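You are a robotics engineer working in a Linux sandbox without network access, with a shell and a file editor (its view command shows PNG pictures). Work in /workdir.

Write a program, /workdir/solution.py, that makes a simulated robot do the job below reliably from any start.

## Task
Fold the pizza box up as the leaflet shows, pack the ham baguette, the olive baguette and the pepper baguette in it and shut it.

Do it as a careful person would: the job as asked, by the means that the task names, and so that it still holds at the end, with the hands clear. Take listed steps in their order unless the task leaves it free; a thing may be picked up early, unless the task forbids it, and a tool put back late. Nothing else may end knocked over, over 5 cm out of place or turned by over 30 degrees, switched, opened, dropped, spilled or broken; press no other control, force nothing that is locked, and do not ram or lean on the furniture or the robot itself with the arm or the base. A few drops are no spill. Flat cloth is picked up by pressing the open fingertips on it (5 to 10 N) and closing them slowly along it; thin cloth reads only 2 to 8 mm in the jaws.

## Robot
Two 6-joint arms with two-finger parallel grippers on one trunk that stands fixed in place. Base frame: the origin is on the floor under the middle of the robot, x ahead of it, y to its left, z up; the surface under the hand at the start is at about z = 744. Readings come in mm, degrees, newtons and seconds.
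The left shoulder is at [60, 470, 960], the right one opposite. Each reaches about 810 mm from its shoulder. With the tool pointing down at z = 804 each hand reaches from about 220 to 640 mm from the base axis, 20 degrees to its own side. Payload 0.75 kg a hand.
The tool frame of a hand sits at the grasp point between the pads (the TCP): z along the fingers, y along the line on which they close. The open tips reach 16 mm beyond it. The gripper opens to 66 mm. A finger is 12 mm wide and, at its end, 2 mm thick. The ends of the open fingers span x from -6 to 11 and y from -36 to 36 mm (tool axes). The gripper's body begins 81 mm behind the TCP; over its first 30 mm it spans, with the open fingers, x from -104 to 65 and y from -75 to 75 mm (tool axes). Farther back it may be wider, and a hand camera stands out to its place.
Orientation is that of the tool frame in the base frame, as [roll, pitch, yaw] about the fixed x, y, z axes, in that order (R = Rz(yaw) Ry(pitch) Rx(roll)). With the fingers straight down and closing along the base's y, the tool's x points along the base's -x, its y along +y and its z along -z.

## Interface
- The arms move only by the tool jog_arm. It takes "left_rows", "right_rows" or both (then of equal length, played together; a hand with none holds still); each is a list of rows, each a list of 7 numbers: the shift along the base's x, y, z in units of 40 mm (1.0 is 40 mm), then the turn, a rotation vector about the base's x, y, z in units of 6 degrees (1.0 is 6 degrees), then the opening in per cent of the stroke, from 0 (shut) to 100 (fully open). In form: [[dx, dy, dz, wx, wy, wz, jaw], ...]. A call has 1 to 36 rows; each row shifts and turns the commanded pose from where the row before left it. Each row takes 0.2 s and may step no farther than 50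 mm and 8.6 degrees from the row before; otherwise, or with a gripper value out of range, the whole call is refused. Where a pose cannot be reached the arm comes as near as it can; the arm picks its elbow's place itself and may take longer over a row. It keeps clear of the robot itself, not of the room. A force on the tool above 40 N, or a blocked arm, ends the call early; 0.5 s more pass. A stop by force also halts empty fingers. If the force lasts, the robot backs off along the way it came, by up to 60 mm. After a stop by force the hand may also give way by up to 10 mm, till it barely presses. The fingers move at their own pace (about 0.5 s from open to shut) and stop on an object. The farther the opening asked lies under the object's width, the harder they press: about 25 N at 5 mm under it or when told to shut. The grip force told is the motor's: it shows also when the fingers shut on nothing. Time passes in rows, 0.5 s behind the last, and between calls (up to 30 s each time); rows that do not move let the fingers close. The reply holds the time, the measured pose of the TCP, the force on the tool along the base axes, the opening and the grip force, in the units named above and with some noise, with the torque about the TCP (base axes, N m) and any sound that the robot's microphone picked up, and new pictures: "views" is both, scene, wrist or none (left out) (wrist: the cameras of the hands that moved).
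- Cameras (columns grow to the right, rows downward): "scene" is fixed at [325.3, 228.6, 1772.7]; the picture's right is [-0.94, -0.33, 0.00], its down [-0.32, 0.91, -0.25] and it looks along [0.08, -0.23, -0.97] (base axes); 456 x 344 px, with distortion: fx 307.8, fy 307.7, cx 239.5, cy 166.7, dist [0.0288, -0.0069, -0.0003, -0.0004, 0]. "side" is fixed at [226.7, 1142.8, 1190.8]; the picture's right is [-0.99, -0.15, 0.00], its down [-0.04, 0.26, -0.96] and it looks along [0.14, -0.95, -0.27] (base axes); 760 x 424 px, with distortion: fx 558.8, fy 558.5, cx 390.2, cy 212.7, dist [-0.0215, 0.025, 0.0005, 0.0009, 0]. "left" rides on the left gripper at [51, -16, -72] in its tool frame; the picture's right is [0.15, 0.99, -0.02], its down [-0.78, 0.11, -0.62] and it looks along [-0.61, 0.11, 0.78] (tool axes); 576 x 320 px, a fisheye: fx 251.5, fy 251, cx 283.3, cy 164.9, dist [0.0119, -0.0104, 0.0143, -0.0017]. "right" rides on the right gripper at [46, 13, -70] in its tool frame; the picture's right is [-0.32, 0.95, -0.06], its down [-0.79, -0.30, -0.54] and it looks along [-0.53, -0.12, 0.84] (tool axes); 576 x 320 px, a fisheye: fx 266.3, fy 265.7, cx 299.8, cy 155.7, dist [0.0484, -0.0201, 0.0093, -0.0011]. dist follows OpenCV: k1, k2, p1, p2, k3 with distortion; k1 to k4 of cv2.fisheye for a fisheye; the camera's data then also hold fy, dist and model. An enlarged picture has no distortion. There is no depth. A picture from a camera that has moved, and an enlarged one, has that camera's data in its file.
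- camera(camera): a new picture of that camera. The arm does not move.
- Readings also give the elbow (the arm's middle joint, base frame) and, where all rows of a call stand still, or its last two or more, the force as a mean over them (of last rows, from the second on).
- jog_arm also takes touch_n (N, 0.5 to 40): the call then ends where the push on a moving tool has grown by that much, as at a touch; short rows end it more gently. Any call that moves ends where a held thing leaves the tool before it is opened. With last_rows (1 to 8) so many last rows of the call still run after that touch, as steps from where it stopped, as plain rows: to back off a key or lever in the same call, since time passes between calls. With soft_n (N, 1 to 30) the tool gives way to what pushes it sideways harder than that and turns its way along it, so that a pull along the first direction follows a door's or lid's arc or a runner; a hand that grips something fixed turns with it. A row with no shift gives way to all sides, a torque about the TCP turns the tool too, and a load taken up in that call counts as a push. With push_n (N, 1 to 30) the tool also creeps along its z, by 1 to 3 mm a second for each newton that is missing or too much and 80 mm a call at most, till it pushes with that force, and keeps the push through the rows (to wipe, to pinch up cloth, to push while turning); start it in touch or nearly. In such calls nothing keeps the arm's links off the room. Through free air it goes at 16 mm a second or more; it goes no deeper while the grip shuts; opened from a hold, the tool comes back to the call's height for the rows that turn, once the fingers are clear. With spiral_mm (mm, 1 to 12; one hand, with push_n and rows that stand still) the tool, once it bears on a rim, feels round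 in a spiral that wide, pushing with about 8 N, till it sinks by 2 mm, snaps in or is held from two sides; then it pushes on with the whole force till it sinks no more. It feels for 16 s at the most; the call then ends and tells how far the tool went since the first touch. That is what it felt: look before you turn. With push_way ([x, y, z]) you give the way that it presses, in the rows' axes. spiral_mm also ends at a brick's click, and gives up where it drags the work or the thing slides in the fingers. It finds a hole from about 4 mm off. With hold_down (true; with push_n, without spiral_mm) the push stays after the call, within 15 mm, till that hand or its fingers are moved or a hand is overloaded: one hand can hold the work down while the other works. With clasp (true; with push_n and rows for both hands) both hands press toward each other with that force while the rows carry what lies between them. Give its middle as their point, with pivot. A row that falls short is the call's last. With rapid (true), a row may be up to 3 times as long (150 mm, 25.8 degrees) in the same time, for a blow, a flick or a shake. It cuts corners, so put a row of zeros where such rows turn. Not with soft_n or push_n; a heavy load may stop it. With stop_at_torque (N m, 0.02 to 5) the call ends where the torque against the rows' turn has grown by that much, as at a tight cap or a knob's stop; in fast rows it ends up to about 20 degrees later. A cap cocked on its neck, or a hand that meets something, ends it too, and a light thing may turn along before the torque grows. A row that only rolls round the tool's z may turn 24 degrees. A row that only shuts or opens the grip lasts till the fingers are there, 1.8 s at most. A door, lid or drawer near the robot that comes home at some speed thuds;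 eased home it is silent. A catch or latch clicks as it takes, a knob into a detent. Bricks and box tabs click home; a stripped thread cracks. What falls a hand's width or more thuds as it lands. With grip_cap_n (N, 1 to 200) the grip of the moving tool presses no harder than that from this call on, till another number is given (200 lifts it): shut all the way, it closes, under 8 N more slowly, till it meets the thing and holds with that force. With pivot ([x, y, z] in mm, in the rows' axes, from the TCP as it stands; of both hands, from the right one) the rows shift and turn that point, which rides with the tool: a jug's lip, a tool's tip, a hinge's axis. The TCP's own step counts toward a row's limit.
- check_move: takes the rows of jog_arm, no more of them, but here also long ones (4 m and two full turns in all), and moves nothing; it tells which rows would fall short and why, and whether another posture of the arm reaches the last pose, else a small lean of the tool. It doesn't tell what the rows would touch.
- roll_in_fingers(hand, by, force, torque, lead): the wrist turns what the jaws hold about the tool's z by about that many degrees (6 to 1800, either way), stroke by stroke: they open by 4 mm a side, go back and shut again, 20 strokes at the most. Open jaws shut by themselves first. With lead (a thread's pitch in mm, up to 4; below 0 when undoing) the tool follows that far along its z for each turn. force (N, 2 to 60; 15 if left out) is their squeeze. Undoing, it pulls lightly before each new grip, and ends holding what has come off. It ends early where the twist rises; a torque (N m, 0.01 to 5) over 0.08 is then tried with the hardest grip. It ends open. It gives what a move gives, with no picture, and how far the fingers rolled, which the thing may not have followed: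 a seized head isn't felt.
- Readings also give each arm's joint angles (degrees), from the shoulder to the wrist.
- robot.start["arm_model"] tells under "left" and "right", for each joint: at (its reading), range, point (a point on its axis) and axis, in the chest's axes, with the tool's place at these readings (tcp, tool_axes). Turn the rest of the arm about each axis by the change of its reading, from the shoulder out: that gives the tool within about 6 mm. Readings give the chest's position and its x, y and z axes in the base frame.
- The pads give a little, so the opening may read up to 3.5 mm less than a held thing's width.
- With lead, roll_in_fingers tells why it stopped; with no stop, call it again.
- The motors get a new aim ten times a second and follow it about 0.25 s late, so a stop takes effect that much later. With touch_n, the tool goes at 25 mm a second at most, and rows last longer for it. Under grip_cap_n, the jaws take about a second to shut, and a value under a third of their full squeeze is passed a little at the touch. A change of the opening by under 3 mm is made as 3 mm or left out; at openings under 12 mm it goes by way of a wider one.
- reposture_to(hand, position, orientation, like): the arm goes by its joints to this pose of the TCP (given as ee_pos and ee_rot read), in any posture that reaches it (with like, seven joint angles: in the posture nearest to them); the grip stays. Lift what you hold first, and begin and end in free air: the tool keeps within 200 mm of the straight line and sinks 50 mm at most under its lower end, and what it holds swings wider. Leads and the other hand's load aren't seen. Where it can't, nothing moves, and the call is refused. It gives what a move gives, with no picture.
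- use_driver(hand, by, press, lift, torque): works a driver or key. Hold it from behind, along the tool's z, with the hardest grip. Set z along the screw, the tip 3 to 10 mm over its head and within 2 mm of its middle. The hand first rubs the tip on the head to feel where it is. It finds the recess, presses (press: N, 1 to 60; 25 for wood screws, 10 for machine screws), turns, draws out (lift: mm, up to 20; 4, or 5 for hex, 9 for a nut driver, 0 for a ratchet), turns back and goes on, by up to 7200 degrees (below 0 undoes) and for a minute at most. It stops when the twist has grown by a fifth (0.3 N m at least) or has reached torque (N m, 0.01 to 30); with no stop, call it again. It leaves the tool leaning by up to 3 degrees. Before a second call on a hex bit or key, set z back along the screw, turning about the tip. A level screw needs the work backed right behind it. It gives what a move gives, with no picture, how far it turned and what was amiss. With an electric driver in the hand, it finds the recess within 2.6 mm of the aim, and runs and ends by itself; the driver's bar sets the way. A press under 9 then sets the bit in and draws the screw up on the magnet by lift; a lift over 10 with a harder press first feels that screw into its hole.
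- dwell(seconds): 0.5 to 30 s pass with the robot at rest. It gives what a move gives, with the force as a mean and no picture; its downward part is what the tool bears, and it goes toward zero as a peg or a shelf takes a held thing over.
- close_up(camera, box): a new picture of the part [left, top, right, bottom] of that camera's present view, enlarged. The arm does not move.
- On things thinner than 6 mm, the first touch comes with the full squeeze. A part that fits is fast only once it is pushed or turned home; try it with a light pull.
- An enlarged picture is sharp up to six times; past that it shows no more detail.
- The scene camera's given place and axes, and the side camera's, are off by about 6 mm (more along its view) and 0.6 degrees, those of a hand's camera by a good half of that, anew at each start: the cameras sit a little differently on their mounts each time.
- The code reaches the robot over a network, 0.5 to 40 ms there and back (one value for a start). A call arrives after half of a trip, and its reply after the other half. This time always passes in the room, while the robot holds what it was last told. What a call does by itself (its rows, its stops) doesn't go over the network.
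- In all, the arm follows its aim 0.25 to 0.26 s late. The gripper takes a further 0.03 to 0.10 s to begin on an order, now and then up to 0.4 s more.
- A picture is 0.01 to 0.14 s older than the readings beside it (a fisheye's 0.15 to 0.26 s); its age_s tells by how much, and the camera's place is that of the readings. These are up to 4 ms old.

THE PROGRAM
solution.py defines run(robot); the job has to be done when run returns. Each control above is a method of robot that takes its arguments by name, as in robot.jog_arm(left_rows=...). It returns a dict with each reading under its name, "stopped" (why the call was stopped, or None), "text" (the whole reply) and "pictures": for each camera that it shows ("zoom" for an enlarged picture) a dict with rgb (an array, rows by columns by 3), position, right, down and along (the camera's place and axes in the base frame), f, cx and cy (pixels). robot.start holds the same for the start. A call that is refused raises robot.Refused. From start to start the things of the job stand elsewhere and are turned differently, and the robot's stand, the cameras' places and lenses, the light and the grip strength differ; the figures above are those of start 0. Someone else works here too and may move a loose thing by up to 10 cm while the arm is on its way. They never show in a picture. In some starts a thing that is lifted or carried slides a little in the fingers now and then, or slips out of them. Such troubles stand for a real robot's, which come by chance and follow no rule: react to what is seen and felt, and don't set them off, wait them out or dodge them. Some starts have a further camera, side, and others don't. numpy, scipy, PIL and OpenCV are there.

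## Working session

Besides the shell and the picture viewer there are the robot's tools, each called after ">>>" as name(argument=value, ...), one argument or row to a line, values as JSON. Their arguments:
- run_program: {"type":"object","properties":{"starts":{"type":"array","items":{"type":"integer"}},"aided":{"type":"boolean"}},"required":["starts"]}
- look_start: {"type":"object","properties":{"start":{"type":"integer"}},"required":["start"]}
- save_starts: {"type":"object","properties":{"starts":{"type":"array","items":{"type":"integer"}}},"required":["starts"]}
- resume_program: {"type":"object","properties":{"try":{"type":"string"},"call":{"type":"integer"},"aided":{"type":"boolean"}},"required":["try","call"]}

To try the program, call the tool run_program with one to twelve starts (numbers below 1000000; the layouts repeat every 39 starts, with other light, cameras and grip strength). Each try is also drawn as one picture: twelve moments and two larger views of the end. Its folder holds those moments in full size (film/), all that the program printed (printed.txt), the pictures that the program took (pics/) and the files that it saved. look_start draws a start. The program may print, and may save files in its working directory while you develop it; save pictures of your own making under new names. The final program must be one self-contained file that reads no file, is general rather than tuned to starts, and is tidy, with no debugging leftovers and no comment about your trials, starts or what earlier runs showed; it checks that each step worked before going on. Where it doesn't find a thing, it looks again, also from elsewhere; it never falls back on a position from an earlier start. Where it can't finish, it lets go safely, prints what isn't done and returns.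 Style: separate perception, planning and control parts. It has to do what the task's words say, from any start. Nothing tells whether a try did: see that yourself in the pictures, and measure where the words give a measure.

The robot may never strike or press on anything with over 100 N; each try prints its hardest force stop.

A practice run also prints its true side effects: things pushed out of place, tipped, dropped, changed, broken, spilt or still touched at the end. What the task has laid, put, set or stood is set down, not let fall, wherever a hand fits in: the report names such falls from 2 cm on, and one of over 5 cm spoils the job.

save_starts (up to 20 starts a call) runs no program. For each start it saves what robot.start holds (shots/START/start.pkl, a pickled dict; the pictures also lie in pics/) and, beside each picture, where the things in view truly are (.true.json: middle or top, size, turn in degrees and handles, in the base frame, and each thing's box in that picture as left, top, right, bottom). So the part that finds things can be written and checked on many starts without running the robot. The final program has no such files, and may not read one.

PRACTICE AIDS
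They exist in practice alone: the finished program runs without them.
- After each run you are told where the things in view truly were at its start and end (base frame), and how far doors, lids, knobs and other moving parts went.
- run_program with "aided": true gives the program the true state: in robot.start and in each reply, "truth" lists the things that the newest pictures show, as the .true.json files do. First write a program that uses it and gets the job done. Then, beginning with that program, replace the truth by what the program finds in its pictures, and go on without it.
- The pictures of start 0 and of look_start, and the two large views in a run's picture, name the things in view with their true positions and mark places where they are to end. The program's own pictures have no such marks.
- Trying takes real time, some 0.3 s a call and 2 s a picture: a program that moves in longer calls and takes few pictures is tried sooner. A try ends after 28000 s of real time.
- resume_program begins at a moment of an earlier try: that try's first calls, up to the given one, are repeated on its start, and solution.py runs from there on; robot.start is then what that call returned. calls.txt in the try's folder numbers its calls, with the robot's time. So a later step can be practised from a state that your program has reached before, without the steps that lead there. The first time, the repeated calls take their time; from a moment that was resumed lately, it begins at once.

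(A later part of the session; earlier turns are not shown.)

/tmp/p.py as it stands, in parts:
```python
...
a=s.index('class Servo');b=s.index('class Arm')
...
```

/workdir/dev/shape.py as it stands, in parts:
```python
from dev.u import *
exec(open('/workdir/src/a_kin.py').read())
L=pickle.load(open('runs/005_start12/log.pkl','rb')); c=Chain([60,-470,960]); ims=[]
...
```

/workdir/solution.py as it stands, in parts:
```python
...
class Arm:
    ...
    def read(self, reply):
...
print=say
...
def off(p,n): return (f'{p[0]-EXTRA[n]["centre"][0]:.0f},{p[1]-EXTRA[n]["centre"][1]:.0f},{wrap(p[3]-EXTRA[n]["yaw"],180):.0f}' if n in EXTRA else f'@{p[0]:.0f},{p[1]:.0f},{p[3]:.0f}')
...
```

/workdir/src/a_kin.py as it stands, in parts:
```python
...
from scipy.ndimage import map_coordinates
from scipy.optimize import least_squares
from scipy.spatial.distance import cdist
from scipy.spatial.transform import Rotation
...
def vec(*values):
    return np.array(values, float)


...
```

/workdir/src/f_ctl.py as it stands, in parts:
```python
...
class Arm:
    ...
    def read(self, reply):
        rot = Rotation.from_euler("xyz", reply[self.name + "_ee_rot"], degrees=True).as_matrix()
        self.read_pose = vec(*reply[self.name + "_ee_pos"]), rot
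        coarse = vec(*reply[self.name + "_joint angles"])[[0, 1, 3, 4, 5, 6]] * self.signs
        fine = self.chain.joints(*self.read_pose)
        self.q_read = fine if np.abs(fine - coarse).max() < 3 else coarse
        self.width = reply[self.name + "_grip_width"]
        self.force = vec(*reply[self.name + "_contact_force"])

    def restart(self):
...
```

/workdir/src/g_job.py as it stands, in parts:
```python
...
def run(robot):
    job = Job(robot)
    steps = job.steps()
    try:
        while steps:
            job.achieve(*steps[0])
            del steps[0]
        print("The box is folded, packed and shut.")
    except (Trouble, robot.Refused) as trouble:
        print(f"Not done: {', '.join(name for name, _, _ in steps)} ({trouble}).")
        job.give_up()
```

```bash
cd /workdir && cat src/d_stroke.py
```

```text
# ======================================================================================
# Planning: strokes, each in many variants, in the frame of the box
# ======================================================================================

ROLL = 21.0
FRONT = ("front", "rim", "inner", "far front ear", "near front ear")
LID = ("back", "lid", "flap")


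@dataclass
class Key:
    """A pose of the hand, the folds expected there, the push to give, and mm a row on the way to it."""
    tip: np.ndarray
    rot: np.ndarray
    gap: float
    folds: dict = field(default_factory=dict)
    push: np.ndarray = field(default_factory=lambda: np.zeros(3))
    step: float = 8.0
    mark: str = ""


@dataclass
class Stroke:
    """Keys to go through, the panels that the fingers may touch, and the hardest push with its place."""
    keys: list
    touches: tuple
    cost: float = 0.0
    load: tuple = (np.zeros(3), np.zeros(3))

    def poses(self):
        return tuple(np.array([getattr(key, name) for key in self.keys]) for name in ("tip", "rot", "gap"))


def both_ways_round(strokes):
    return strokes + [replace(s, keys=[replace(key, rot=key.rot @ rz(180)) for key in s.keys]) for s in strokes]


def presses(panel, xs, ys, heading):
    """Open fingertips on a flat panel, the hand leaning back from about `heading`."""
    rots = [rz(h) @ DOWN for h in range(0, 180, 45)]
    rots += [lean(heading + h, tilt) @ rz(heading + h) @ DOWN for h in (-45, -15, 15, 45) for tilt in (15, 28, 42)]
    return both_ways_round([Stroke([Key(vec(x, y, CARD), rot, STROKE, mark="table")], (panel,), max(y - 80, 0) / 40)
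                            for x, y, rot in product(xs, ys, rots)])


def hold_strokes(box, heading):
    """A press on the base, or on the front strip while that lies flat."""
    strip = [96, 135] if box.folds["front"] < 5 and box.standing() else []
    return presses("base", (-50, -25, 0, 25, 50), (-66, -33, 0, 33, 66, *strip), heading)


def wall_grips(box, height=30):
    """Jaws astride a standing wall, ready to shut on it and hold it upright."""
    strokes = []
    for wall, along, roll in product(box.standing(), (-60, -30, 0, 30, 60), (-45, -30, -15, 0, 15, 30, 45)):
        middle, axes = box.crease(wall)
        key = Key(middle + axes @ vec(-3.5 * (wall == "front"), along, height), axes @ lean(90, roll) @ rz(-90) @ DOWN,
                  36.0, mark="grip")
        strokes.append(Stroke([key], FRONT if wall == "front" else (wall, wall + " back ear"), abs(roll) / 90))
    return both_ways_round(strokes)


def side_holds(box, _):
    """A side wall held upright: its end keeps the front wall from falling inwards."""
    return wall_grips(box.folded({"front": 0}), 16)


def light_holds(box, heading):
    """Any hold on the box while its lid lies flat."""
    return hold_strokes(box, heading) + presses("lid", (-45, 0, 45), (-190, -235, -280), heading) + wall_grips(box, 22)


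class Hook:
    """The inner face of the outer finger at a panel's edge; places are taken from a crease on the table."""

    def __init__(self, box, panel, along, way):
        middle, self.axes = box.crease(panel)
        self.origin, self.panel, self.way = middle + along * self.axes[:, 1], panel, way

    def key(self, out, up, slope, roll, skew=0.0, gap=STROKE, push=(0, 0), **more):
        rot = self.axes @ rz(self.way * skew) @ lean(180, slope) @ lean(90, self.way * roll) @ rz(90) @ DOWN
        tip = self.origin + self.axes @ vec(out, 0, up) + rot @ vec(-6 * self.way, gap / 2, 0)
        return Key(tip, rot, gap, push=self.axes @ vec(-push[0], 0, push[1]), **more)

    def catch(self, length, slope, push):
        """One corner of the tip presses on the edge and lifts it as the hand rolls; the other slips under."""
        table, press = -CARD / 2, (push, -2)
        return [self.key(length + 7, 40, slope, 0, 12),
                self.key(length + 7, 7, slope, 0, 12),
                self.key(length + 7, table, slope, 0, 12, push=(0, -5), step=3, mark="table"),
                self.key(length + 1.5, table, slope, 0, 12, push=(push, -3), step=2, mark="edge"),
                self.key(length + 1.0, table, slope, ROLL / 2, 12, push=press, step=2),
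                self.key(length + 0.3, table, slope, ROLL, 12, push=press, step=2, mark="halt"),
                self.key(length - 1.8, table, slope, ROLL, 0, push=press, step=2, mark="halt")]

    def under_edge(self, length, angle, depth, slope, roll, **more):
        """The edge, `length` from the crease and raised by `angle`, lies `depth` up the finger."""
        face = min(slope + 5, 90 - angle)
        out = length * cos(angle) + CARD / 2 * sin(angle) - depth * sin(face)
        up = length * sin(angle) - CARD / 2 * cos(angle) - depth * cos(face)
        return self.key(out, up, slope, roll, folds={self.panel: angle}, **more)

    def load(self, length, newtons):
        return self.origin + length * self.axes[:, 0], -newtons * self.axes[:, 0]


def lifted(key, height, shift=0.0, **more):
    return replace(key, tip=key.tip + height * UP + shift, **{"push": np.zeros(3), "step": 12.0, "mark": "", **more})


def side_strokes(box, side):
    """Catch a side wall and bend it well past upright, so that it springs back to standing; its ears splay."""
    strokes, rest = [], {side: 88, side + " front ear": -20, side + " back ear": -20}
    for along, way, slope in product((-75, -38, 0, 38, 75), (1, -1), (16, 12, 8)):
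        hook = Hook(box, side, along, way)
        keys = hook.catch(48, slope, 18) if box.folds[side] < 18 else [hook.key(58, up, slope, ROLL) for up in (60, 2)]
        for angle, depth, gap, push in ((12, 4, 66, (17, 4.5)), (22, 4, 66, (17, 4.5)), (36, 5, 66, (16, 1)),
                                        (52, 8, 66, (9, 0)), (75, 14, 50, (5, 0)), (100, 14, 26, (4, 0)),
                                        (120, 14, 26, (4, -2)), (137, 13, 26, (4, -5)), (150, 12, 26, (2, -14))):
            keys.append(hook.under_edge(48, angle, depth, slope, ROLL, gap=gap, step=2 + angle / 35,
                                        push=vec(*push) * (angle > box.folds[side] - 15)))
        keys[-1].mark = "crease"
        keys += [hook.under_edge(48, angle, 12, slope, ROLL, gap=26) for angle in (120, 88)]
        keys.append(lifted(keys[-1], 40, 8 * hook.axes[:, 0], folds=rest))
        strokes.append(Stroke(keys, (side,), (16 - slope) / 16, hook.load(48, 18)))
    return both_ways_round(strokes)


def astride(normal, way, roll=0.0):
    """Tool axes for jaws that close along a panel's `normal` and point in its plane, `roll` off `way`."""
    return np.c_[np.cross(normal, way), normal, way] @ ry(roll)


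def poke(spot, normal, rot, gap, depth, **more):
    """The outer finger, over its last `depth`, lies against a panel's outer face; its tip is beside `spot`."""
    corners = np.minimum(finger_points(0, (0, depth)), vec(99, 0, 99)) @ rot.T
    return Key(spot + gap / 2 * rot[:, 1] - (CARD / 2 + (corners @ normal).max()) * normal, rot, gap, **more)


def ear_strokes(box, ear):
    """Turn an ear in with the jaws, so that its side stays upright, then sweep it well past square."""
    side, crease, way, _ = PANELS[ear]
    box = box.folded({side: min(box.folds[side], 85)})
    down = -np.sign(crease[0]) * box.frame(side)[0][:, 0]
    strokes = []
    for roll, last in product((-30, -15, 0, 15, 30), (60, 80, 100)):
        def face(angle):
            state = box.folded({ear: angle})
            return state.place(ear, crease + 32 * way), state.frame(ear)[0][:, 2]

        keys = [Key(face(angle)[0], astride(face(angle)[1], down, roll), 0.0, {ear: angle})
                for angle in np.linspace(box.folds[ear], last, 6)]
        rot, first = keys[-1].rot, replace(keys[0], gap=48.0)
        keys += [poke(*face(angle), rot, 10 + 32 * sin(angle - last), 22, folds={ear: angle}, step=5)
                 for angle in np.linspace(last, 147 if "front" in ear else 155, 5)]
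        keys[-1].mark = "crease"
        keys += [replace(keys[-3], gap=40.0), Key(face(85)[0], rot, 40.0, {ear: 85})]
        keys = [lifted(first, 45), first, *keys, lifted(keys[-1], 45)]
        strokes.append(Stroke(keys, (ear,), (roll / 45) ** 2, (face(90)[0], 2.5 * face(90)[1])))
    return both_ways_round(strokes)


def front_strokes(box, _):
    """Catch the far edge of the front wall's strip and raise it."""
    strokes = []
    for along, way, slope in product((-15, 15), (1, -1), (20, 14, 8)):
        hook = Hook(box, "front", along, way)
        keys = hook.catch(100, slope, 13)
        for length, angle, depth, push in ((99.5, 10, 4, (10, 1.5)), (98, 25, 6, (8, 2)), (98, 45, 13, (4, 2)),
                                           (99, 68, 17, (2, 0)), (100, 92, 17, (2, 0)), (100, 72, 14, (0, 0)),
                                           (101, 50, 10, (0, 0)), (108, 45, 0, (0, 0))):
            keys.append(hook.under_edge(length, angle, depth, slope, ROLL, push=push, step=3 + angle / 15))
        keys.append(lifted(keys[-1], 30, folds={"front": 38, "rim": 6, "inner": 6}))
        strokes.append(Stroke(keys, FRONT, (20 - slope) / 20, hook.load(100, 13)))
    return both_ways_round(strokes)


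def roll_strokes(box, _):
    """Roll rim and inner wall over the ears with one finger, the other behind the wall; squeeze the tabs home.

    Where both are creased already, the finger behind just shoves the wall upright.
    """
    rest = vec(*(box.folds[name] for name in FRONT[:3]))
    upright = np.maximum(rest, (90, 20, 8))
    strokes = []
    for along, slope, roll in product((-15, 15), (36, 28, 20), (-24, -12, 0, 12, 24)):
        def axes(tilt):
            return astride(vec(0, -cos(tilt), sin(tilt)), vec(0, -sin(tilt), -cos(tilt)), roll)

        def on_inner(angles, lever, room, force, tilt=slope, **more):
            folds, rot = dict(zip(FRONT, angles)), axes(tilt)
            state = box.folded(folds)
            spot = state.place("inner", PANELS["inner"][1] + vec(along, lever, 0))
            normal = state.frame("inner")[0][:, 2]
            corners = np.maximum(finger_points(0, (0, 18)), vec(-99, 0, -99)) @ rot.T
            tip = spot - (CARD / 2 + (corners @ normal).max()) * normal
            gap = min((PANELS["front"][1][1] + CARD / 2 + room - tip[1]) / cos(tilt), STROKE)
            if tilt:
                gap = np.clip((tip[2] - 16) / sin(tilt), 0, gap)
            return Key(tip - gap / 2 * rot[:, 1], rot, gap, folds, force * normal, 5, **more)

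        def behind(front, room, force):
            tip = box.folded({"front": front}).crease("rim")[0] + vec(along, CARD / 2 + room, -13)
            return Key(tip + STROKE / 2 * axes(slope)[:, 1], axes(slope), STROKE, {"front": front},
                       vec(0, -force, 0), 5)

        first = on_inner(rest, 28, 200, 0)
        keys = [lifted(first, 45, vec(0, 27, 0)), lifted(first, -7, vec(0, 27, 0)), lifted(first, -4, step=5),
                on_inner((rest + upright) / 2, 26, 200, 2), on_inner(upright, 21, 200, 6, mark="bend"),
                on_inner((90, 38, 10), 18, 24, 8, mark="bend"), on_inner((90, 54, 10), 14, 14, 10, mark="bend"),
                on_inner((87, 72, 10), 11, 9, 12, mark="halt"), on_inner((86, 84, 7), 11, 7, 15, mark="halt"),
                on_inner((85, 88, 6), 11, 3.5, 16, mark="crease")]
        if rest[2] > 40:
            keys = [lifted(behind(rest[0], 10, 0), 60), behind(rest[0], 10, 0), behind(90, 0, 7)]
        for front, inner, lever, part, push in ((87, 8, 27, 0.8, (1, -7)), (88, 30, 27, 0.6, (4, -8)),
                                                (89, 50, 27, 0.35, (4, -7)), (90, 66, 28, 0, (3, -5)),
                                                (90, 66, 43, 0, (0, -5))):
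            key = on_inner((front, 90, inner), lever, (90 - front) / 2, 0, part * slope, mark="halt")
            keys.append(replace(key, push=vec(0, *push)))
        shut = replace(on_inner((90, 90, 90), 39, 0, 0, 0), gap=0.0, push=-3 * UP, mark="tabs")
        keys += [shut, lifted(shut, 0, gap=30.0, step=5), lifted(shut, 100, gap=30.0)]
        strokes.append(Stroke(keys, FRONT, (roll / 36) ** 2 + (slope < 25) / 2, (vec(along, 96, 0), vec(0, -8, 0))))
    return both_ways_round(strokes)


def on_panel(box, panel, spot, way, folds, roll=0.0, gap=0.0, **more):
    """Jaws astride a panel with their tips at `spot`, pointing in `way` (both in the flat cut's axes)."""
    rot, shift = box.folded(folds).frame(panel)
    return Key(rot @ spot + shift, astride(rot[:, 2], rot @ way, roll), gap, folds, **more)


def on_flap(box, along, back, lid, flap, pull=0.0, roll=0.0, **more):
    key = on_panel(box, "flap", PANELS["flap"][1] + vec(along, -12, 0), vec(0, 1, 0),
                   {"back": back, "lid": lid, "flap": flap}, roll, **more)
    return replace(key, push=-pull * key.rot[:, 2])


def back_strokes(box, _):
    """Catch the lid's flap, grip it, and pull back wall and lid upright."""
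    strokes = []
    for along, way, slope in product((-35, 0, 35), (1, -1), (20, 12)):
        hook = Hook(box, "back", along, way)
        keys = hook.catch(269, slope, 11)
        for length, angle, depth, tilt, roll, push in ((269, 3, 4, 34, ROLL, 6), (268, 10, 12, 50, 12, 2),
                                                       (267, 22, 27, 60, 0, 0)):
            keys.append(hook.under_edge(length, angle, depth, tilt, roll, push=(push, 0), step=3 + angle / 3,
                                        mark="halt"))
        keys.append(on_flap(box, along, 14, 12, 3, step=5, mark="grip"))
        keys += [on_flap(box, along, back, lid, 0, pull, step=20, mark="halt")
                 for back, lid, pull in ((36, 6, 6), (54, 3, 7), (72, 2, 8), (91, 6, 8))]
        keys[-1].mark = "set"
        keys += [on_flap(box, along, back, lid, 0, step=24) for back, lid in ((72, 5), (53, 1))]
        keys.append(replace(keys[-1], gap=STROKE, step=8))
        keys.append(lifted(keys[-1], 0, -50 * keys[-1].rot[:, 2]))
        strokes.append(Stroke(keys, LID, (20 - slope) / 20, hook.load(269, 11)))
    return both_ways_round(strokes)


def wing_strokes(box, wing):
    """Grip a wing from the flap's end and turn it in."""
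    _, crease, way, _ = PANELS[wing]
    strokes = []
    for start, most in product((0, 15), (134, 124)):
        keys = [on_panel(box, wing, crease + 27 * way + vec(0, -48, 0), vec(0, 1, 0), {wing: angle},
                         way[0] * np.interp(angle, (20, 110), (start, 26)))
                for angle in (*np.linspace(box.folds[wing], most, 7), 100, 0.58 * most)]
        keys[-3].mark = "set"
        first, last = replace(keys[0], gap=50.0), replace(keys[-1], gap=30.0)
        keys = [lifted(first, 0, -65 * first.rot[:, 2]), first, *keys, last, lifted(last, 0, -65 * last.rot[:, 2])]
        strokes.append(Stroke(keys, (wing, *LID), (134 - most) / 10 + (15 - start) / 30))
    return both_ways_round(strokes)


def pinch_strokes(box, wing):
    """One finger bears behind the lid and raises it a little; the other's pad takes a wing over by its edge.

    The hand turns as the jaws close, so that neither finger has to slide.
    """
    strokes, rest = [], min(box.folds[wing], 76)
    for roll, seat in product((-5, 10, 25, 40), (3, 7)):
        lead = max(finger_size(depth)[0] * cos(roll) - depth * sin(roll) for depth in (0, 18))

        def pinch(angle, slack, depth=37, room=0.0, **more):
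            folds = {"back": box.folds["back"] + 11 * (not room), "lid": box.folds["lid"] + 4 * (not room), wing: angle}
            middle, axes = box.folded(folds).crease(wing)
            out, inside, crease = axes[:, 0], axes[:, 2], box.folded(folds).frame("lid")[0][:, 1]
            span = (37 + 40 * cos(angle)) * out + (CARD / 2 + 40 * sin(angle)) * inside
            skew = max(atan2(span @ out, span @ inside) - atan2(seat, np.linalg.norm(span)), 0)
            normal, across = cos(skew) * inside + sin(skew) * out, cos(skew) * out - sin(skew) * inside
            gap = min(span @ normal + slack, STROKE)
            tip = middle - 51 * crease - depth * out - (CARD / 2 + room) * inside + lead * across + gap / 2 * normal
            return Key(tip, astride(normal, cos(roll) * crease - sin(roll) * across), gap, folds, **more)

        first = pinch(rest, STROKE, 14, room=14)
        way_in = [lifted(first, 0, -90 * first.rot[:, 2]), first, pinch(rest, STROKE, 14), pinch(rest, STROKE)]
        keys = [*[pinch(rest, -4)] * 3, *(pinch(angle, -4, step=4) for angle in (90, 110, 130, 146)),
                pinch(163, 0, step=4, mark="set"), pinch(130, STROKE, step=4)]
        keys[5].mark = "halt"
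        strokes.append(Stroke([*way_in, *keys, *way_in[-2::-1]], (wing, *LID), (seat - 3) / 8 + (roll < 0)))
    return both_ways_round(strokes)


def flap_strokes(box, _):
    """Grip the flap and turn it in, but no farther than square: its spring is what holds the lid shut."""
    back, lid, flap = (box.folds[name] for name in ("back", "lid", "flap"))
    strokes = []
    for along, roll in product((-30, 0, 30), (-20, 0, 20)):
        keys = [on_flap(box, along, back, lid, angle, roll=roll, step=12)
                for angle in (*np.linspace(flap, 92, 7), 70, 50)]
        keys[-3].mark = "set"
        first, last = replace(keys[0], gap=50.0), replace(keys[-1], gap=40.0)
        keys = [lifted(first, 0, -55 * first.rot[:, 2]), first, *keys, last, lifted(last, 0, -55 * last.rot[:, 2])]
        strokes.append(Stroke(keys, LID[::-1], abs(roll) / 40))
    return both_ways_round(strokes)


def swing_strokes(box):
    """Swing the lid over with two fingertips till the wings are inside; later, back the box from behind."""
    back, lid = box.folds["back"], box.folds["lid"]
    strokes = []
    for along, first, last in product((-20, 0, 20), (14, 24), (40, 46, 52)):
        def on_lid(back, lid, lever, part, room=0.0, **more):
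            folds, slope = {"back": back, "lid": lid}, first + part * (last - first)
            rot, shift = box.folded(folds).frame("lid")
            room += CARD / 2 + 6 * abs(cos(back + lid - slope))
            tip = shift + rot @ (PANELS["lid"][1] + vec(along, -lever, -room))
            return Key(tip, lean(90, 90 - slope) @ rz(90) @ DOWN, STROKE, folds, step=10, **more)

        under = on_lid(back, lid, 158, 0, 20)
        stop = Key(vec(along, -98.1 - 6 * sin(last), 36), on_lid(90, 70, 90, 1).rot, STROKE, {"back": 90, "lid": 72})
        keys = [lifted(under, 0, -50 * under.rot[:, 2]), under, on_lid(62, lid + 6, 152, 0.3, mark="halt"),
                on_lid(88, 14 + lid / 2, 142, 0.7, mark="halt"), on_lid(90, 32, 130, 1, mark="halt"),
                on_lid(90, 42, 100, 1, mark="halt"), on_lid(90, 53, 82, 1, mark="halt"),
                on_lid(90, 64, 74, 1, push=-2 * UP, mark="over"), on_lid(90, 68, 62, 1, 20),
                lifted(stop, 45, vec(0, -12, 0)), lifted(stop, 0, vec(0, -12, 0)),
                replace(stop, step=3, mark="over"), lifted(stop, 0, vec(0, -12, 0)), lifted(stop, 60, vec(0, -40, 0))]
        strokes.append(Stroke(keys, LID, abs(along) / 40 + (first > 20) / 2))
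    forks = Stroke([key for s in tuck_strokes(box) for key in s.keys[:2]], ()).poses()
    return [replace(s, cost=s.cost + penalty(hands_apart(Stroke(s.keys[7:], ()).poses(), forks).min() - 8, 20))
            for s in both_ways_round(strokes)]


def stop_strokes():
    """Fingertips before the front wall, so that the box cannot slide away; the hand leans clear of the flap."""
    strokes, stances = [], ((32, 90, STROKE), (45, 90, STROKE), (45, 0, 0), (55, 0, 0))
    for along, (tilt, twist, gap) in product((-20, 0, 20), stances):
        stop = Key(vec(along, 101 + 3 * sin(twist), 33), lean(-90, tilt) @ rz(twist) @ DOWN, gap, step=3, mark="over")
        aside = lifted(stop, 55, vec(0, 35, 0))
        strokes.append(Stroke([aside, lifted(stop, 2, vec(0, 10, 0)), stop, lifted(stop, 20, vec(0, 25, 0)), aside],
                              FRONT, abs(along) / 40 + cos(twist)))
    return both_ways_round(strokes)


def tuck_strokes(box):
    """Fork the lid's front corner, tuck the flap in and press the lid home."""
    rest = box.folds["flap"]
    strokes = []
    for along, roll, back in product((-25, 0, 25), (-20, 0, 20), (37, 28)):
        def fork(lid, flap, lever, push=(0, 0), **more):
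            folds = {"back": 90, "lid": lid, "flap": flap}
            top, front = (box.folded(folds).place(panel, PANELS["flap"][1] + vec(along, y, -CARD / 2))
                          for panel, y in (("lid", back), ("flap", -lever)))
            across = unit(front - top)
            way = rx(-90) @ across
            return Key((top + front) / 2 - 6 * abs(sin(roll)) * way, astride(across, way, roll),
                       np.linalg.norm(front - top), folds, -vec(0, *push), 3, **more)

        held, home = fork(68, rest, 28, mark="over"), fork(90, 8, 26, (0, 6), mark="set")
        keys = [lifted(held, 40), held, fork(69, (rest + 95) / 2, 28, (3, 0), mark="halt"),
                fork(71, 90, 27, (5, 0), mark="halt"), fork(75, 97, 25, (6, 0), mark="halt"),
                fork(81, 98, 20, (6, 2), mark="halt"), fork(82, 70, 23, mark="halt"), fork(83, 12, 26), home,
                lifted(home, 8, step=2, mark="halt"), lifted(home, 60)]
        strokes.append(Stroke(keys, (*LID, *FRONT), abs(along) / 40 + abs(roll) / 20))
    return both_ways_round(strokes)


def loaf_grips(centre, yaw, pitch, gap):
    """Jaws astride a baguette, leaning by `pitch` along it: the grip itself, and the way out of it."""
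    strokes = []
    for roll, way in product((0, -8, 8, -16, 16), (0, 180)):
        key = Key(vec(*centre[:2], 7 + abs(roll) / 8), rz(yaw + way) @ rx(roll) @ ry(pitch) @ DOWN, gap, step=5)
        strokes.append(Stroke([key, lifted(key, 0, -55 * key.rot[:, 2])], ("base",),
                              (roll / 18) ** 2 + (pitch / 36) ** 2))
    return strokes


def carry_strokes(pick, put, righting):
    """Look at a baguette from far and near, take it, and carry it level just clear of the walls, turning either way.

    The hand rights itself by `righting` as it lays the baguette down, which then turns between the pads.
    """
    grip, down = pick.keys[0], put.keys[0]
    first, last = lifted(grip, 61), lifted(down, 61, rot=down.rot @ ry(righting))
    look, above = lifted(grip, 0, grip.rot @ vec(50, 0, -80), gap=STROKE), lifted(grip, 0, grip.rot @ vec(18, 0, -55))
    swing = wrap(atan2(*last.rot[1::-1, 1]) - atan2(*first.rot[1::-1, 1]))
    strokes = []
    for angle in (swing, swing - np.copysign(360, swing)):
        rest = turn_of(rz(-angle) @ last.rot @ first.rot.T)
        way = [replace(last, tip=first.tip + t * (last.tip - first.tip), rot=rz(t * angle) @ turn(t * rest) @ first.rot,
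                       step=22) for t in np.linspace(0, 1, 9)[1:]]
        strokes.append(Stroke([look, above, grip, first, *way, *put.keys], ("base",),
                              pick.cost + put.cost + abs(angle) / 200))
    return strokes
```

```bash
cd /workdir && cat src/e_plan.py
```

```text
# ======================================================================================
# Planning: the choice of hands, strokes, the box's place, and routes through the air
# ======================================================================================


def penalty(margin, comfortable):
    """Nothing for a comfortable margin, rising to 3 as it shrinks, and endless where there is none."""
    return np.where(margin >= 0, 3 * np.clip(1 - margin / comfortable, 0, 1) ** 2, np.inf)


def posture_cost(q):
    """Cost of joint paths (..., keys, 6) that come near the joints' limits or the wrist's dead point."""
    margins = np.minimum(q - JOINT_LOW, JOINT_HIGH - q).min(-2)
    jump = np.abs(np.diff(q, axis=-2)).max((-1, -2), initial=0)
    return penalty(margins, vec(5, 7, 5, 20, 14, 10)).sum(-1) + penalty(60 - jump, 35)


def spared_points(touches):
    return np.concatenate([np.full(len(points), 97.0 * (name in touches)) for name, points in SURFACES.items()])


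@dataclass
class Room:
    """What stands round the box, and the outline of the table as far as it is known."""
    tall: list
    low: list
    table: Block

    @property
    def blocks(self):
        return self.tall + self.low

    def clearance(self, points):
        return np.minimum.reduce([block.distance(points) for block in self.blocks])

    def inset(self, points):
        return -self.table.distance(points)


@dataclass
class Plan:
    cost: float = np.inf
    box: Box = None
    hands: tuple = ()
    strokes: tuple = ()

    def __lt__(self, other):
        return self.cost < other.cost


class Planner:
    """Picks among the variants of a stroke, for the box where it stands or where it could be slid to.

    `places` gives the cost of sliding it to each; `whim` lets chance choose among variants that are about as good;
    `berth` keeps the hands so much farther apart.
    """

    def __init__(self, chains, room, box, places=None, whim=0.0, berth=0.0):
        self.chains, self.room, self.box, self.whim, self.berth = chains, room, box, whim, berth
        self.slides = places or {box: 0.0}
        self.places = list(self.slides)
        self.rots = np.array([place.rot for place in self.places])
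        self.origins = np.array([place.origin for place in self.places])
        self.surfaces = {}

    def surface(self, folds):
        tag = tuple(folds.items())
        if tag not in self.surfaces:
            self.surfaces[tag] = self.box.at_origin().folded(folds).surface()
        return self.surfaces[tag]

    def heading(self, hand):
        x, y, _ = self.box.local(self.chains[hand].shoulder)
        return atan2(-y, -x)

    def everywhere(self, points, which=slice(None)):
        return self.origins[which, None] + points @ self.rots[which].transpose(0, 2, 1)

    def cost(self, hand, stroke, surfaces=None):
        """Cost of a stroke for one hand, at each place."""
        tips, rots, gaps = stroke.poses()
        q = self.chains[hand].solve(self.everywhere(tips), self.rots[:, None] @ rots)
        bends_at_edge = (q[:, [key.mark == "edge" for key in stroke.keys]] - JOINT_LOW)[..., [2, 4]]
        cost = posture_cost(q) + 2 * penalty(bends_at_edge, vec(42, 18)).sum((1, 2))
        good = np.isfinite(cost)
        if not good.any():
            return cost
        points = hand_points(tips, rots, gaps)
        if surfaces is None:
            surfaces = np.array([self.surface(key.folds) for key in stroke.keys])
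        card = hand_distance(surfaces, tips, rots, gaps, spared_points(stroke.touches))
        card = np.where(surfaces[..., 2] > CARD, card, np.inf).min()
        cost += stroke.cost + self.whim * random() + penalty(card - 3, 10) + penalty(points[:, 8:, 2].min() - 4, 6)
        if np.isfinite(cost).any():
            cost[good] += 2 * penalty(self.room.clearance(self.everywhere(points.reshape(-1, 3), good)).min(1) + 2, 20)
            on_table = points[[key.mark == "table" for key in stroke.keys], :4].reshape(-1, 3)
            cost[good] += penalty(self.room.inset(self.everywhere(on_table, good)).min(1, initial=99) - 2, 10)
        return cost

    def place_cost(self, states):
        """Cost of sliding the box to each place, and of its raised panels coming near other things there."""
        before, raised = self.everywhere(self.surface({})[::5]), self.everywhere(states[states[:, 2] > 3 * CARD][::5])
        margins = [block.distance(raised).min(1) - block.distance(before).min(1, initial=0)
                   for block in self.room.blocks]
        return list(self.slides.values()) + penalty(np.min(margins, axis=0) + 2, 12)

    def with_holder(self, strokes, make_holds):
        """The best stroke for one hand together with a hold for the other."""
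        states = np.unique(np.concatenate([self.surface(key.folds) for key in strokes[0].keys]).round(), axis=0)
        place_cost, best = self.place_cost(states), Plan()
        every_state = np.array([self.surface(key.folds) for key in strokes[0].keys[::2]])
        for worker, holder in (HANDS, HANDS[::-1]):
            works = sorted(((self.cost(worker, s) + place_cost, s) for s in strokes), key=lambda w: w[0].min())
            if works[0][0].min() >= best.cost:
                continue
            holds = [(self.cost(holder, h, every_state), h)
                     for h in make_holds(self.box.at_origin(), self.heading(holder))]
            holds = [(cost, h) for cost, h in holds if np.isfinite(cost).any()]
            if not holds:
                continue
            hold_costs = np.array([cost for cost, _ in holds])
            held = Stroke([h.keys[0] for _, h in holds], ()).poses()
            for cost, stroke in works[:40]:
                if cost.min() >= best.cost:
                    break
                twist = np.cross(stroke.load[0] - held[0], stroke.load[1])[:, 2]
                apart = hands_apart(stroke.poses(), held) - self.berth
                pair = penalty(apart - 6, 22) + 1.8 * penalty(1500 - np.abs(twist), 1500)
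                total = cost + hold_costs + pair[:, None]
                for h in np.argsort(total.min(1))[:30]:
                    plan = Plan(total[h].min(), self.places[total[h].argmin()], (worker, holder), (stroke, holds[h][1]))
                    if plan < best:
                        plan.cost += penalty(self.arms_apart(plan) - self.berth, 25)
                        best = min(best, plan)
        return best

    def arms_apart(self, plan):
        """The least room between either arm and the other one with its hand, in a plan's two strokes."""
        poses = [Stroke(in_base_frame(stroke.keys, plan.box), ()).poses() for stroke in plan.strokes]
        bones = [np.concatenate([self.chains[hand].bones(q) for q in self.chains[hand].solve(tips, rots)])
                 for hand, (tips, rots, _) in zip(plan.hands, poses)]
        return min(cdist(*bones).min() - 88, *(hand_distance(b, *p).min() - 42 for b, p in zip(bones, poses[::-1])))

    def in_turn(self, parts, hands):
        """The best stroke of each part, for hands that work clear of each other."""
        states = np.concatenate([self.surface(key.folds) for strokes in parts for key in strokes[0].keys])
        costs = [np.array([self.cost(hand, s) for s in strokes]) for hand, strokes in zip(hands, parts)]
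        total = self.place_cost(states) + sum(cost.min(0) for cost in costs)
        p = total.argmin()
        return Plan(total[p], self.places[p], hands,
                    [strokes[cost[:, p].argmin()] for strokes, cost in zip(parts, costs)])

    def for_packing(self, loaf, slot):
        """The best way for either hand to lay a baguette across the box at `slot`."""
        room = replace(self.room, low=[])
        anywhere, best = Planner(self.chains, room, self.box, self.slides), Plan()
        place_cost = self.place_cost(self.surface({}))
        for pitch, hand in product((0, -10, 10, -19, 19, -26, 26, -33, 33, -40, 40), HANDS):
            put_pitch = np.clip(0.6 * pitch, -16, 16)
            for put in loaf_grips(vec(0, slot), 0, put_pitch, 48):
                costs = anywhere.cost(hand, put) + place_cost
                place = self.places[costs.argmin()]
                there = Planner(self.chains, room, place, whim=self.whim)
                for pick in loaf_grips(place.local(loaf[:3]), loaf[3] - place.yaw, pitch, 60):
                    if costs.min() + pick.cost < best.cost:
                        for stroke in carry_strokes(pick, put, pitch - put_pitch):
                            cost = there.cost(hand, stroke)[0] + place_cost[costs.argmin()]
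                            best = min(best, Plan(cost, place, (hand,), (stroke,)))
        return best

    def for_sliding(self):
        """The hand and the hold, on a wall if one stands, that suit all the places."""
        options = []
        for hand in HANDS:
            for hold in wall_grips(self.box.at_origin()) or hold_strokes(self.box, self.heading(hand)):
                key = hold.keys[0]
                q = self.chains[hand].solve(self.everywhere(key.tip[None])[:, 0], self.rots @ key.rot)
                cost = self.cost(hand, hold).max() + posture_cost(q) + 4 * key.rot[2, 2] + np.linalg.norm(key.tip) / 200
                options.append((cost, hand, hold))
        cost, hand, hold = min(options, key=lambda option: option[0])
        if not np.isfinite(cost):
            raise Trouble("no hand can slide the box")
        return hand, hold


def hands_apart(moving, standing):
    """For each standing pose of one hand, its least distance from the other hand in all its moving poses."""
    one = hand_distance(hand_points(*standing).reshape(-1, 3), *moving).min(0).reshape(len(standing[0]), -1)
    return np.minimum(one.min(1), hand_distance(hand_points(*moving).reshape(-1, 3), *standing).min(1))


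def places_within_sliding(box, room, fineness, nudge):
    """Places on the table that the box can be slid to, with the cost of each.

    They are free ones or, given a `nudge`, those where it has to shift a loose thing by at most so much.
    """
    shape = box.at_origin().surface()

    def clearances(moves, thinning=1):
        points = posed(shape[::thinning], np.r_[box.origin, box.yaw] + moves)
        return np.stack([block.distance(points).min(-1) for block in room.blocks], -1)

    swings = np.arange(-63, 64, 9 / fineness) if box.standing() else [0]
    moves = grid(np.arange(-144, 145, 12 / fineness), np.arange(-96, 241, 24 / fineness), [0], swings)
    moves = moves[(room.inset(box.origin + moves[:, :3]) > min(45, room.inset(box.origin) - 1))
                  & (np.abs(box.yaw + moves[:, 3]) < max(45, abs(box.yaw) + 1))]
    first = clearances(np.zeros(4))
    least = np.minimum([8 / fineness - nudge * block.loose for block in room.blocks], first - 0.1)
    last = np.concatenate([clearances(some, 5) for some in np.array_split(moves, 40)])
    moves = moves[(last > least).all(1) & (last.min(1) < (4 if nudge else np.inf))]
    moves = moves[::len(moves) // 2500 + 1]
    on_way = np.min([clearances(part * moves) for part in np.linspace(1, 0, 12, endpoint=False)], axis=0)
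    free, risk = (on_way > least - 2).all(1), (np.minimum(first, 20) - on_way).max(1, initial=0) / 20
    costs = 1 + np.linalg.norm(moves[:, :2], axis=1) / 150 + np.abs(moves[:, 3]) / 50 + 2 * risk ** 2
    return {Box(box.origin + move[:3], box.yaw + move[3], box.folds): cost
            for move, cost in zip(moves[free], costs[free])}


def in_base_frame(keys, box):
    return [replace(key, tip=box.at(*key.tip), rot=box.rot @ key.rot, push=box.rot @ key.push) for key in keys]


class Route:
    """An arm's way through the air, row by row, by straight lines in its joints."""

    def __init__(self, chain, corners, gaps):
        self.joints = [corners[0]]
        for a, b in zip(corners, corners[1:]):
            rates = np.array([chain.jacobian(a + t * (b - a)) @ (b - a) for t in (0, 0.5, 1)]).reshape(3, 2, 3)
            rows = int(max((np.linalg.norm(rates, axis=2) / (42, 7.6)).max(), np.abs(b - a).max() / 11)) + 1
            self.joints += list(np.linspace(a, b, rows + 1)[1:])
        frames = [chain.frames(q) for q in self.joints]
        self.gaps = np.linspace(*gaps, len(frames))
        self.rots = np.array([frame[3] for frame in frames])
        self.tips = np.array([frame[2] for frame in frames]) + TIP * self.rots[:, :, 2]
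        self.bones = np.array([chain.bones(q) for q in self.joints])
        self.points = hand_points(self.tips, self.rots, self.gaps)

    def distance(self, points, rows=slice(None)):
        """Least distance of points (the same for all rows, or a set for each) from hand and forearm."""
        hand = hand_distance(points, self.tips[rows], self.rots[rows], self.gaps[rows]).min(1)
        forearm = np.linalg.norm(points[..., None, ::2, :] - self.bones[rows, :9, None], axis=-1).min((1, 2)) - 35
        return np.minimum(hand, forearm)


def crowding(clearances, wanted):
    """Cost of a way that comes nearer to something than `wanted`, and nearer than its own ends do."""
    rows = np.arange(len(clearances))
    allowed = np.minimum(wanted, np.minimum(clearances[0] + 2 * rows, clearances[-1] + 2 * rows[::-1]))
    return 2 * (allowed - clearances).max() + 200 * np.any(clearances < np.minimum(allowed, 4) - 1)


def parked(hand, outwards=-12):
    return vec(outwards if hand == "left" else -outwards, -8, 105, 0, 70, 0)


def viewpoints(chain, room, box, targets, distances):
    """Joint angles at which a hand, well clear of everything, has one of the targets beyond its fingertips."""
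    rots = np.array([lean(heading, tilt) @ rz(twist) @ DOWN
                     for heading, tilt, twist in product(range(0, 360, 45), (12, 36), range(0, 360, 30))])
    sights = rots @ vec(-0.5, 0, 0.87)
    rots, sights = rots[sights[:, 2] < -0.7], sights[sights[:, 2] < -0.7]
    tips = np.concatenate([target - distance * sights for target, distance in product(targets, distances)])
    rots = np.resize(rots, (len(tips), 3, 3))
    q = chain.solve(tips, rots)
    q, tips, rots = (v[posture_cost(q[:, None]) < 0.5] for v in (q, tips, rots))
    gaps = np.full(len(q), STROKE)
    return q[np.minimum(room.clearance(hand_points(tips, rots, gaps)).min(1),
                        hand_distance(box.surface()[::2], tips, rots, gaps).min(1)) > 45]


def most_varied(postures, first, count):
    """Postures that differ most from each other, in an order that keeps the way short."""
    chosen, tour = [first], [first]
    for _ in range(min(count, len(postures))):
        differences = np.linalg.norm((postures[:, None] - chosen) * (2, 2, 2, 1, 1, 0.3), axis=2)
        chosen.append(postures[differences.min(1).argmax()])
    while len(chosen) > 1:
        tour.append(chosen.pop(1 + np.abs(chosen[1:] - tour[-1]).max(1).argmin()))
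    return tour[1:]


def plan_routes(chains, room, box, starts, goals):
    """Rows of (joints, gap) that take the hands from their starts to their goals, each a (joints, gap)."""
    card, options = box.surface(), []
    card = card[card[:, 2] > box.origin[2] + CARD] if max(box.folds.values()) > 10 else card[::8]
    for hand in HANDS:
        (a, from_gap), (b, to_gap) = starts[hand], goals.get(hand, starts[hand])
        rise, back = vec(0, -1, 0, 0, 0, 0), vec(0, -1, 1, 0, 0, 0)
        detours = [[]] + [[a + up * rise + near * back, b + up * rise + near * back]
                          for up, near in ((5, 0), (12, 0), (24, 0), (40, 0), (10, 15), (20, 30))]
        detours += [[a + up * rise, parked(hand), b + up * rise] for up in (10, 30)]
        routes = [Route(chains[hand], [a, *detour, b], (from_gap, to_gap))
                  for detour in (detours if hand in goals else [[]])]
        costs = [crowding(np.minimum.reduce([r.distance(card), room.clearance(r.points).min(1),
                                             r.points[..., 2].min(1) - box.origin[2]]), 25) for r in routes]
        options.append(sorted(zip(costs, routes), key=lambda option: option[0] + len(option[1].joints)))
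    best = np.inf, None
    for (cost_a, a), (cost_b, b) in product(*options):
        for waits in ((0, 0), (0, len(a.joints) // 2), (len(b.joints) // 2, 0), (0, len(a.joints)), (len(b.joints), 0)):
            length = max(waits[0] + len(a.joints), waits[1] + len(b.joints))
            if cost_a + cost_b + length >= best[0]:
                continue
            i, j = (np.clip(np.arange(length) - wait, 0, len(r.joints) - 1) for wait, r in zip(waits, (a, b)))
            apart = np.minimum.reduce([a.distance(b.points[j], i), b.distance(a.points[i], j),
                                       [cdist(*bones).min() - 80 for bones in zip(a.bones[i], b.bones[j])]])
            cost = cost_a + cost_b + length + crowding(apart, 30)
            if cost < best[0]:
                best = cost, {hand: [(r.joints[k], r.gaps[k]) for k in rows[1:]]
                              for hand, r, rows in zip(HANDS, (a, b), (i, j)) if hand in goals}
    return best
```

```bash
cd /workdir && head -3 src/a_kin.py && cp -r src old/src_v9 && python3 - <<'E'
p='src/a_kin.py'
s=open(p).read()
if not s.startswith('"""'):
    s='''"""Fold a pizza box as its leaflet shows, pack three baguettes in it and shut it.

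A model of the box's panels is fitted to the cameras' pictures; this also tells how far the arms' readings are off.
For each step the planner picks a stroke for one hand and a hold for the other, and the controller carries them out.
A step counts as done only when it is seen (or, for the tabs, heard) to be; otherwise it is tried again.
"""

'''+s
    open(p,'w').write(s)
E
cat > final <<'E'
#!/bin/bash
cd /workdir; python3 - <<'P'
import glob
open('solution.py','w').write("\n\n\n".join(open(f).read().strip("\n") for f in sorted(glob.glob('src/[a-y]_*.py')))+"\n")
P
python3 -m py_compile solution.py; awk 'length>120{print "long: "FNR}' solution.py; wc -l solution.py
E
chmod +x final; ./final; grep -n -i -E "truth|debug|open\(|pickle|imwrite|start [0-9]|print\(" solution.py; python3 -m pyflakes solution.py 2>&1 | head; python3 - <<'E'
import ast,re
s=open('/workdir/solution.py').read()
t=ast.parse(s)
names=[n.name for n in ast.walk(t) if isinstance(n,(ast.FunctionDef,ast.ClassDef))]
names+=[x.id for n in t.body if isinstance(n,ast.Assign) for tt in n.targets for x in ast.walk(tt) if isinstance(x,ast.Name)]
names+=[a.asname or a.name for n in t.body if isinstance(n,(ast.Import,ast.ImportFrom)) for a in n.names]
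print([n for n in names if len(re.findall(r'\b'+n+r'\b',s))<2])
attrs={n.attr for n in ast.walk(t) if isinstance(n,ast.Attribute) and isinstance(n.ctx,ast.Store)}
loads={n.attr for n in ast.walk(t) if isinstance(n,ast.Attribute) and isinstance(n.ctx,ast.Load)}
print(attrs-loads)
E
```

```text
import re
from contextlib import suppress
from dataclasses import dataclass, field, replace
2271 solution.py
2249:                print(f"Trouble in {name}: {trouble}")
2268:        print("The box is folded, packed and shut.")
2270:        print(f"Not done: {', '.join(name for name, _, _ in steps)} ({trouble}).")
python3.13: No module named pyflakes
['run', '__lt__', 'least_squares']
{'force'}
```

```bash
cd /workdir && grep -n -E "least_squares|\.force\b" dev/dbg.py dev/e20.py src/*.py | head; python3 - <<'E'
import re
def sub(p,a,b):
    s=open(p).read(); assert s.count(a)==1,(p,a); open(p,'w').write(s.replace(a,b))
sub('/workdir/src/a_kin.py','from scipy.optimize import least_squares\n','')
sub('/workdir/src/f_ctl.py','        self.force = vec(*reply[self.name + "_contact_force"])\n','')
sub('/workdir/src/g_job.py','''    except (Trouble, robot.Refused) as trouble:
        print(f"Not done''','''    except Exception as trouble:
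        print(f"Not done''')
E
./final; tail -14 solution.py; md5sum solution.py
```

```text
dev/dbg.py:34:    say(len(LOG),name,tstate(r),*([] if arm is None else ['| err',arm.pose[0]-arm.aim.tip,'F',arm.force,'w',arm.width]))
dev/dbg.py:44:    x=least_squares(f,[*b['centre'][:2],wrap(b['yaw']-180)]).x; return Box([*x[:2],z],x[2],TF)
src/a_kin.py:18:from scipy.optimize import least_squares
src/f_ctl.py:79:        self.force = vec(*reply[self.name + "_contact_force"])
2269 solution.py
                self.go({})


def run(robot):
    job = Job(robot)
    steps = job.steps()
    try:
        while steps:
            job.achieve(*steps[0])
            del steps[0]
        print("The box is folded, packed and shut.")
    except Exception as trouble:
        print(f"Not done: {', '.join(name for name, _, _ in steps)} ({trouble}).")
        job.give_up()
1a3b07580ad75fcd3ec060034093a842  solution.py
```

```bash
cd /workdir && sed -i "s/,'F',arm.force//" dev/dbg.py && sed -i '1i from scipy.optimize import least_squares' dev/dbg.py && md5sum solution.py && cp solution.py old/final_1.py && ls runs | sed 's/.*start//' | sort -n | uniq | tail -3
```

```text
1a3b07580ad75fcd3ec060034093a842  solution.py
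229
230
232
```

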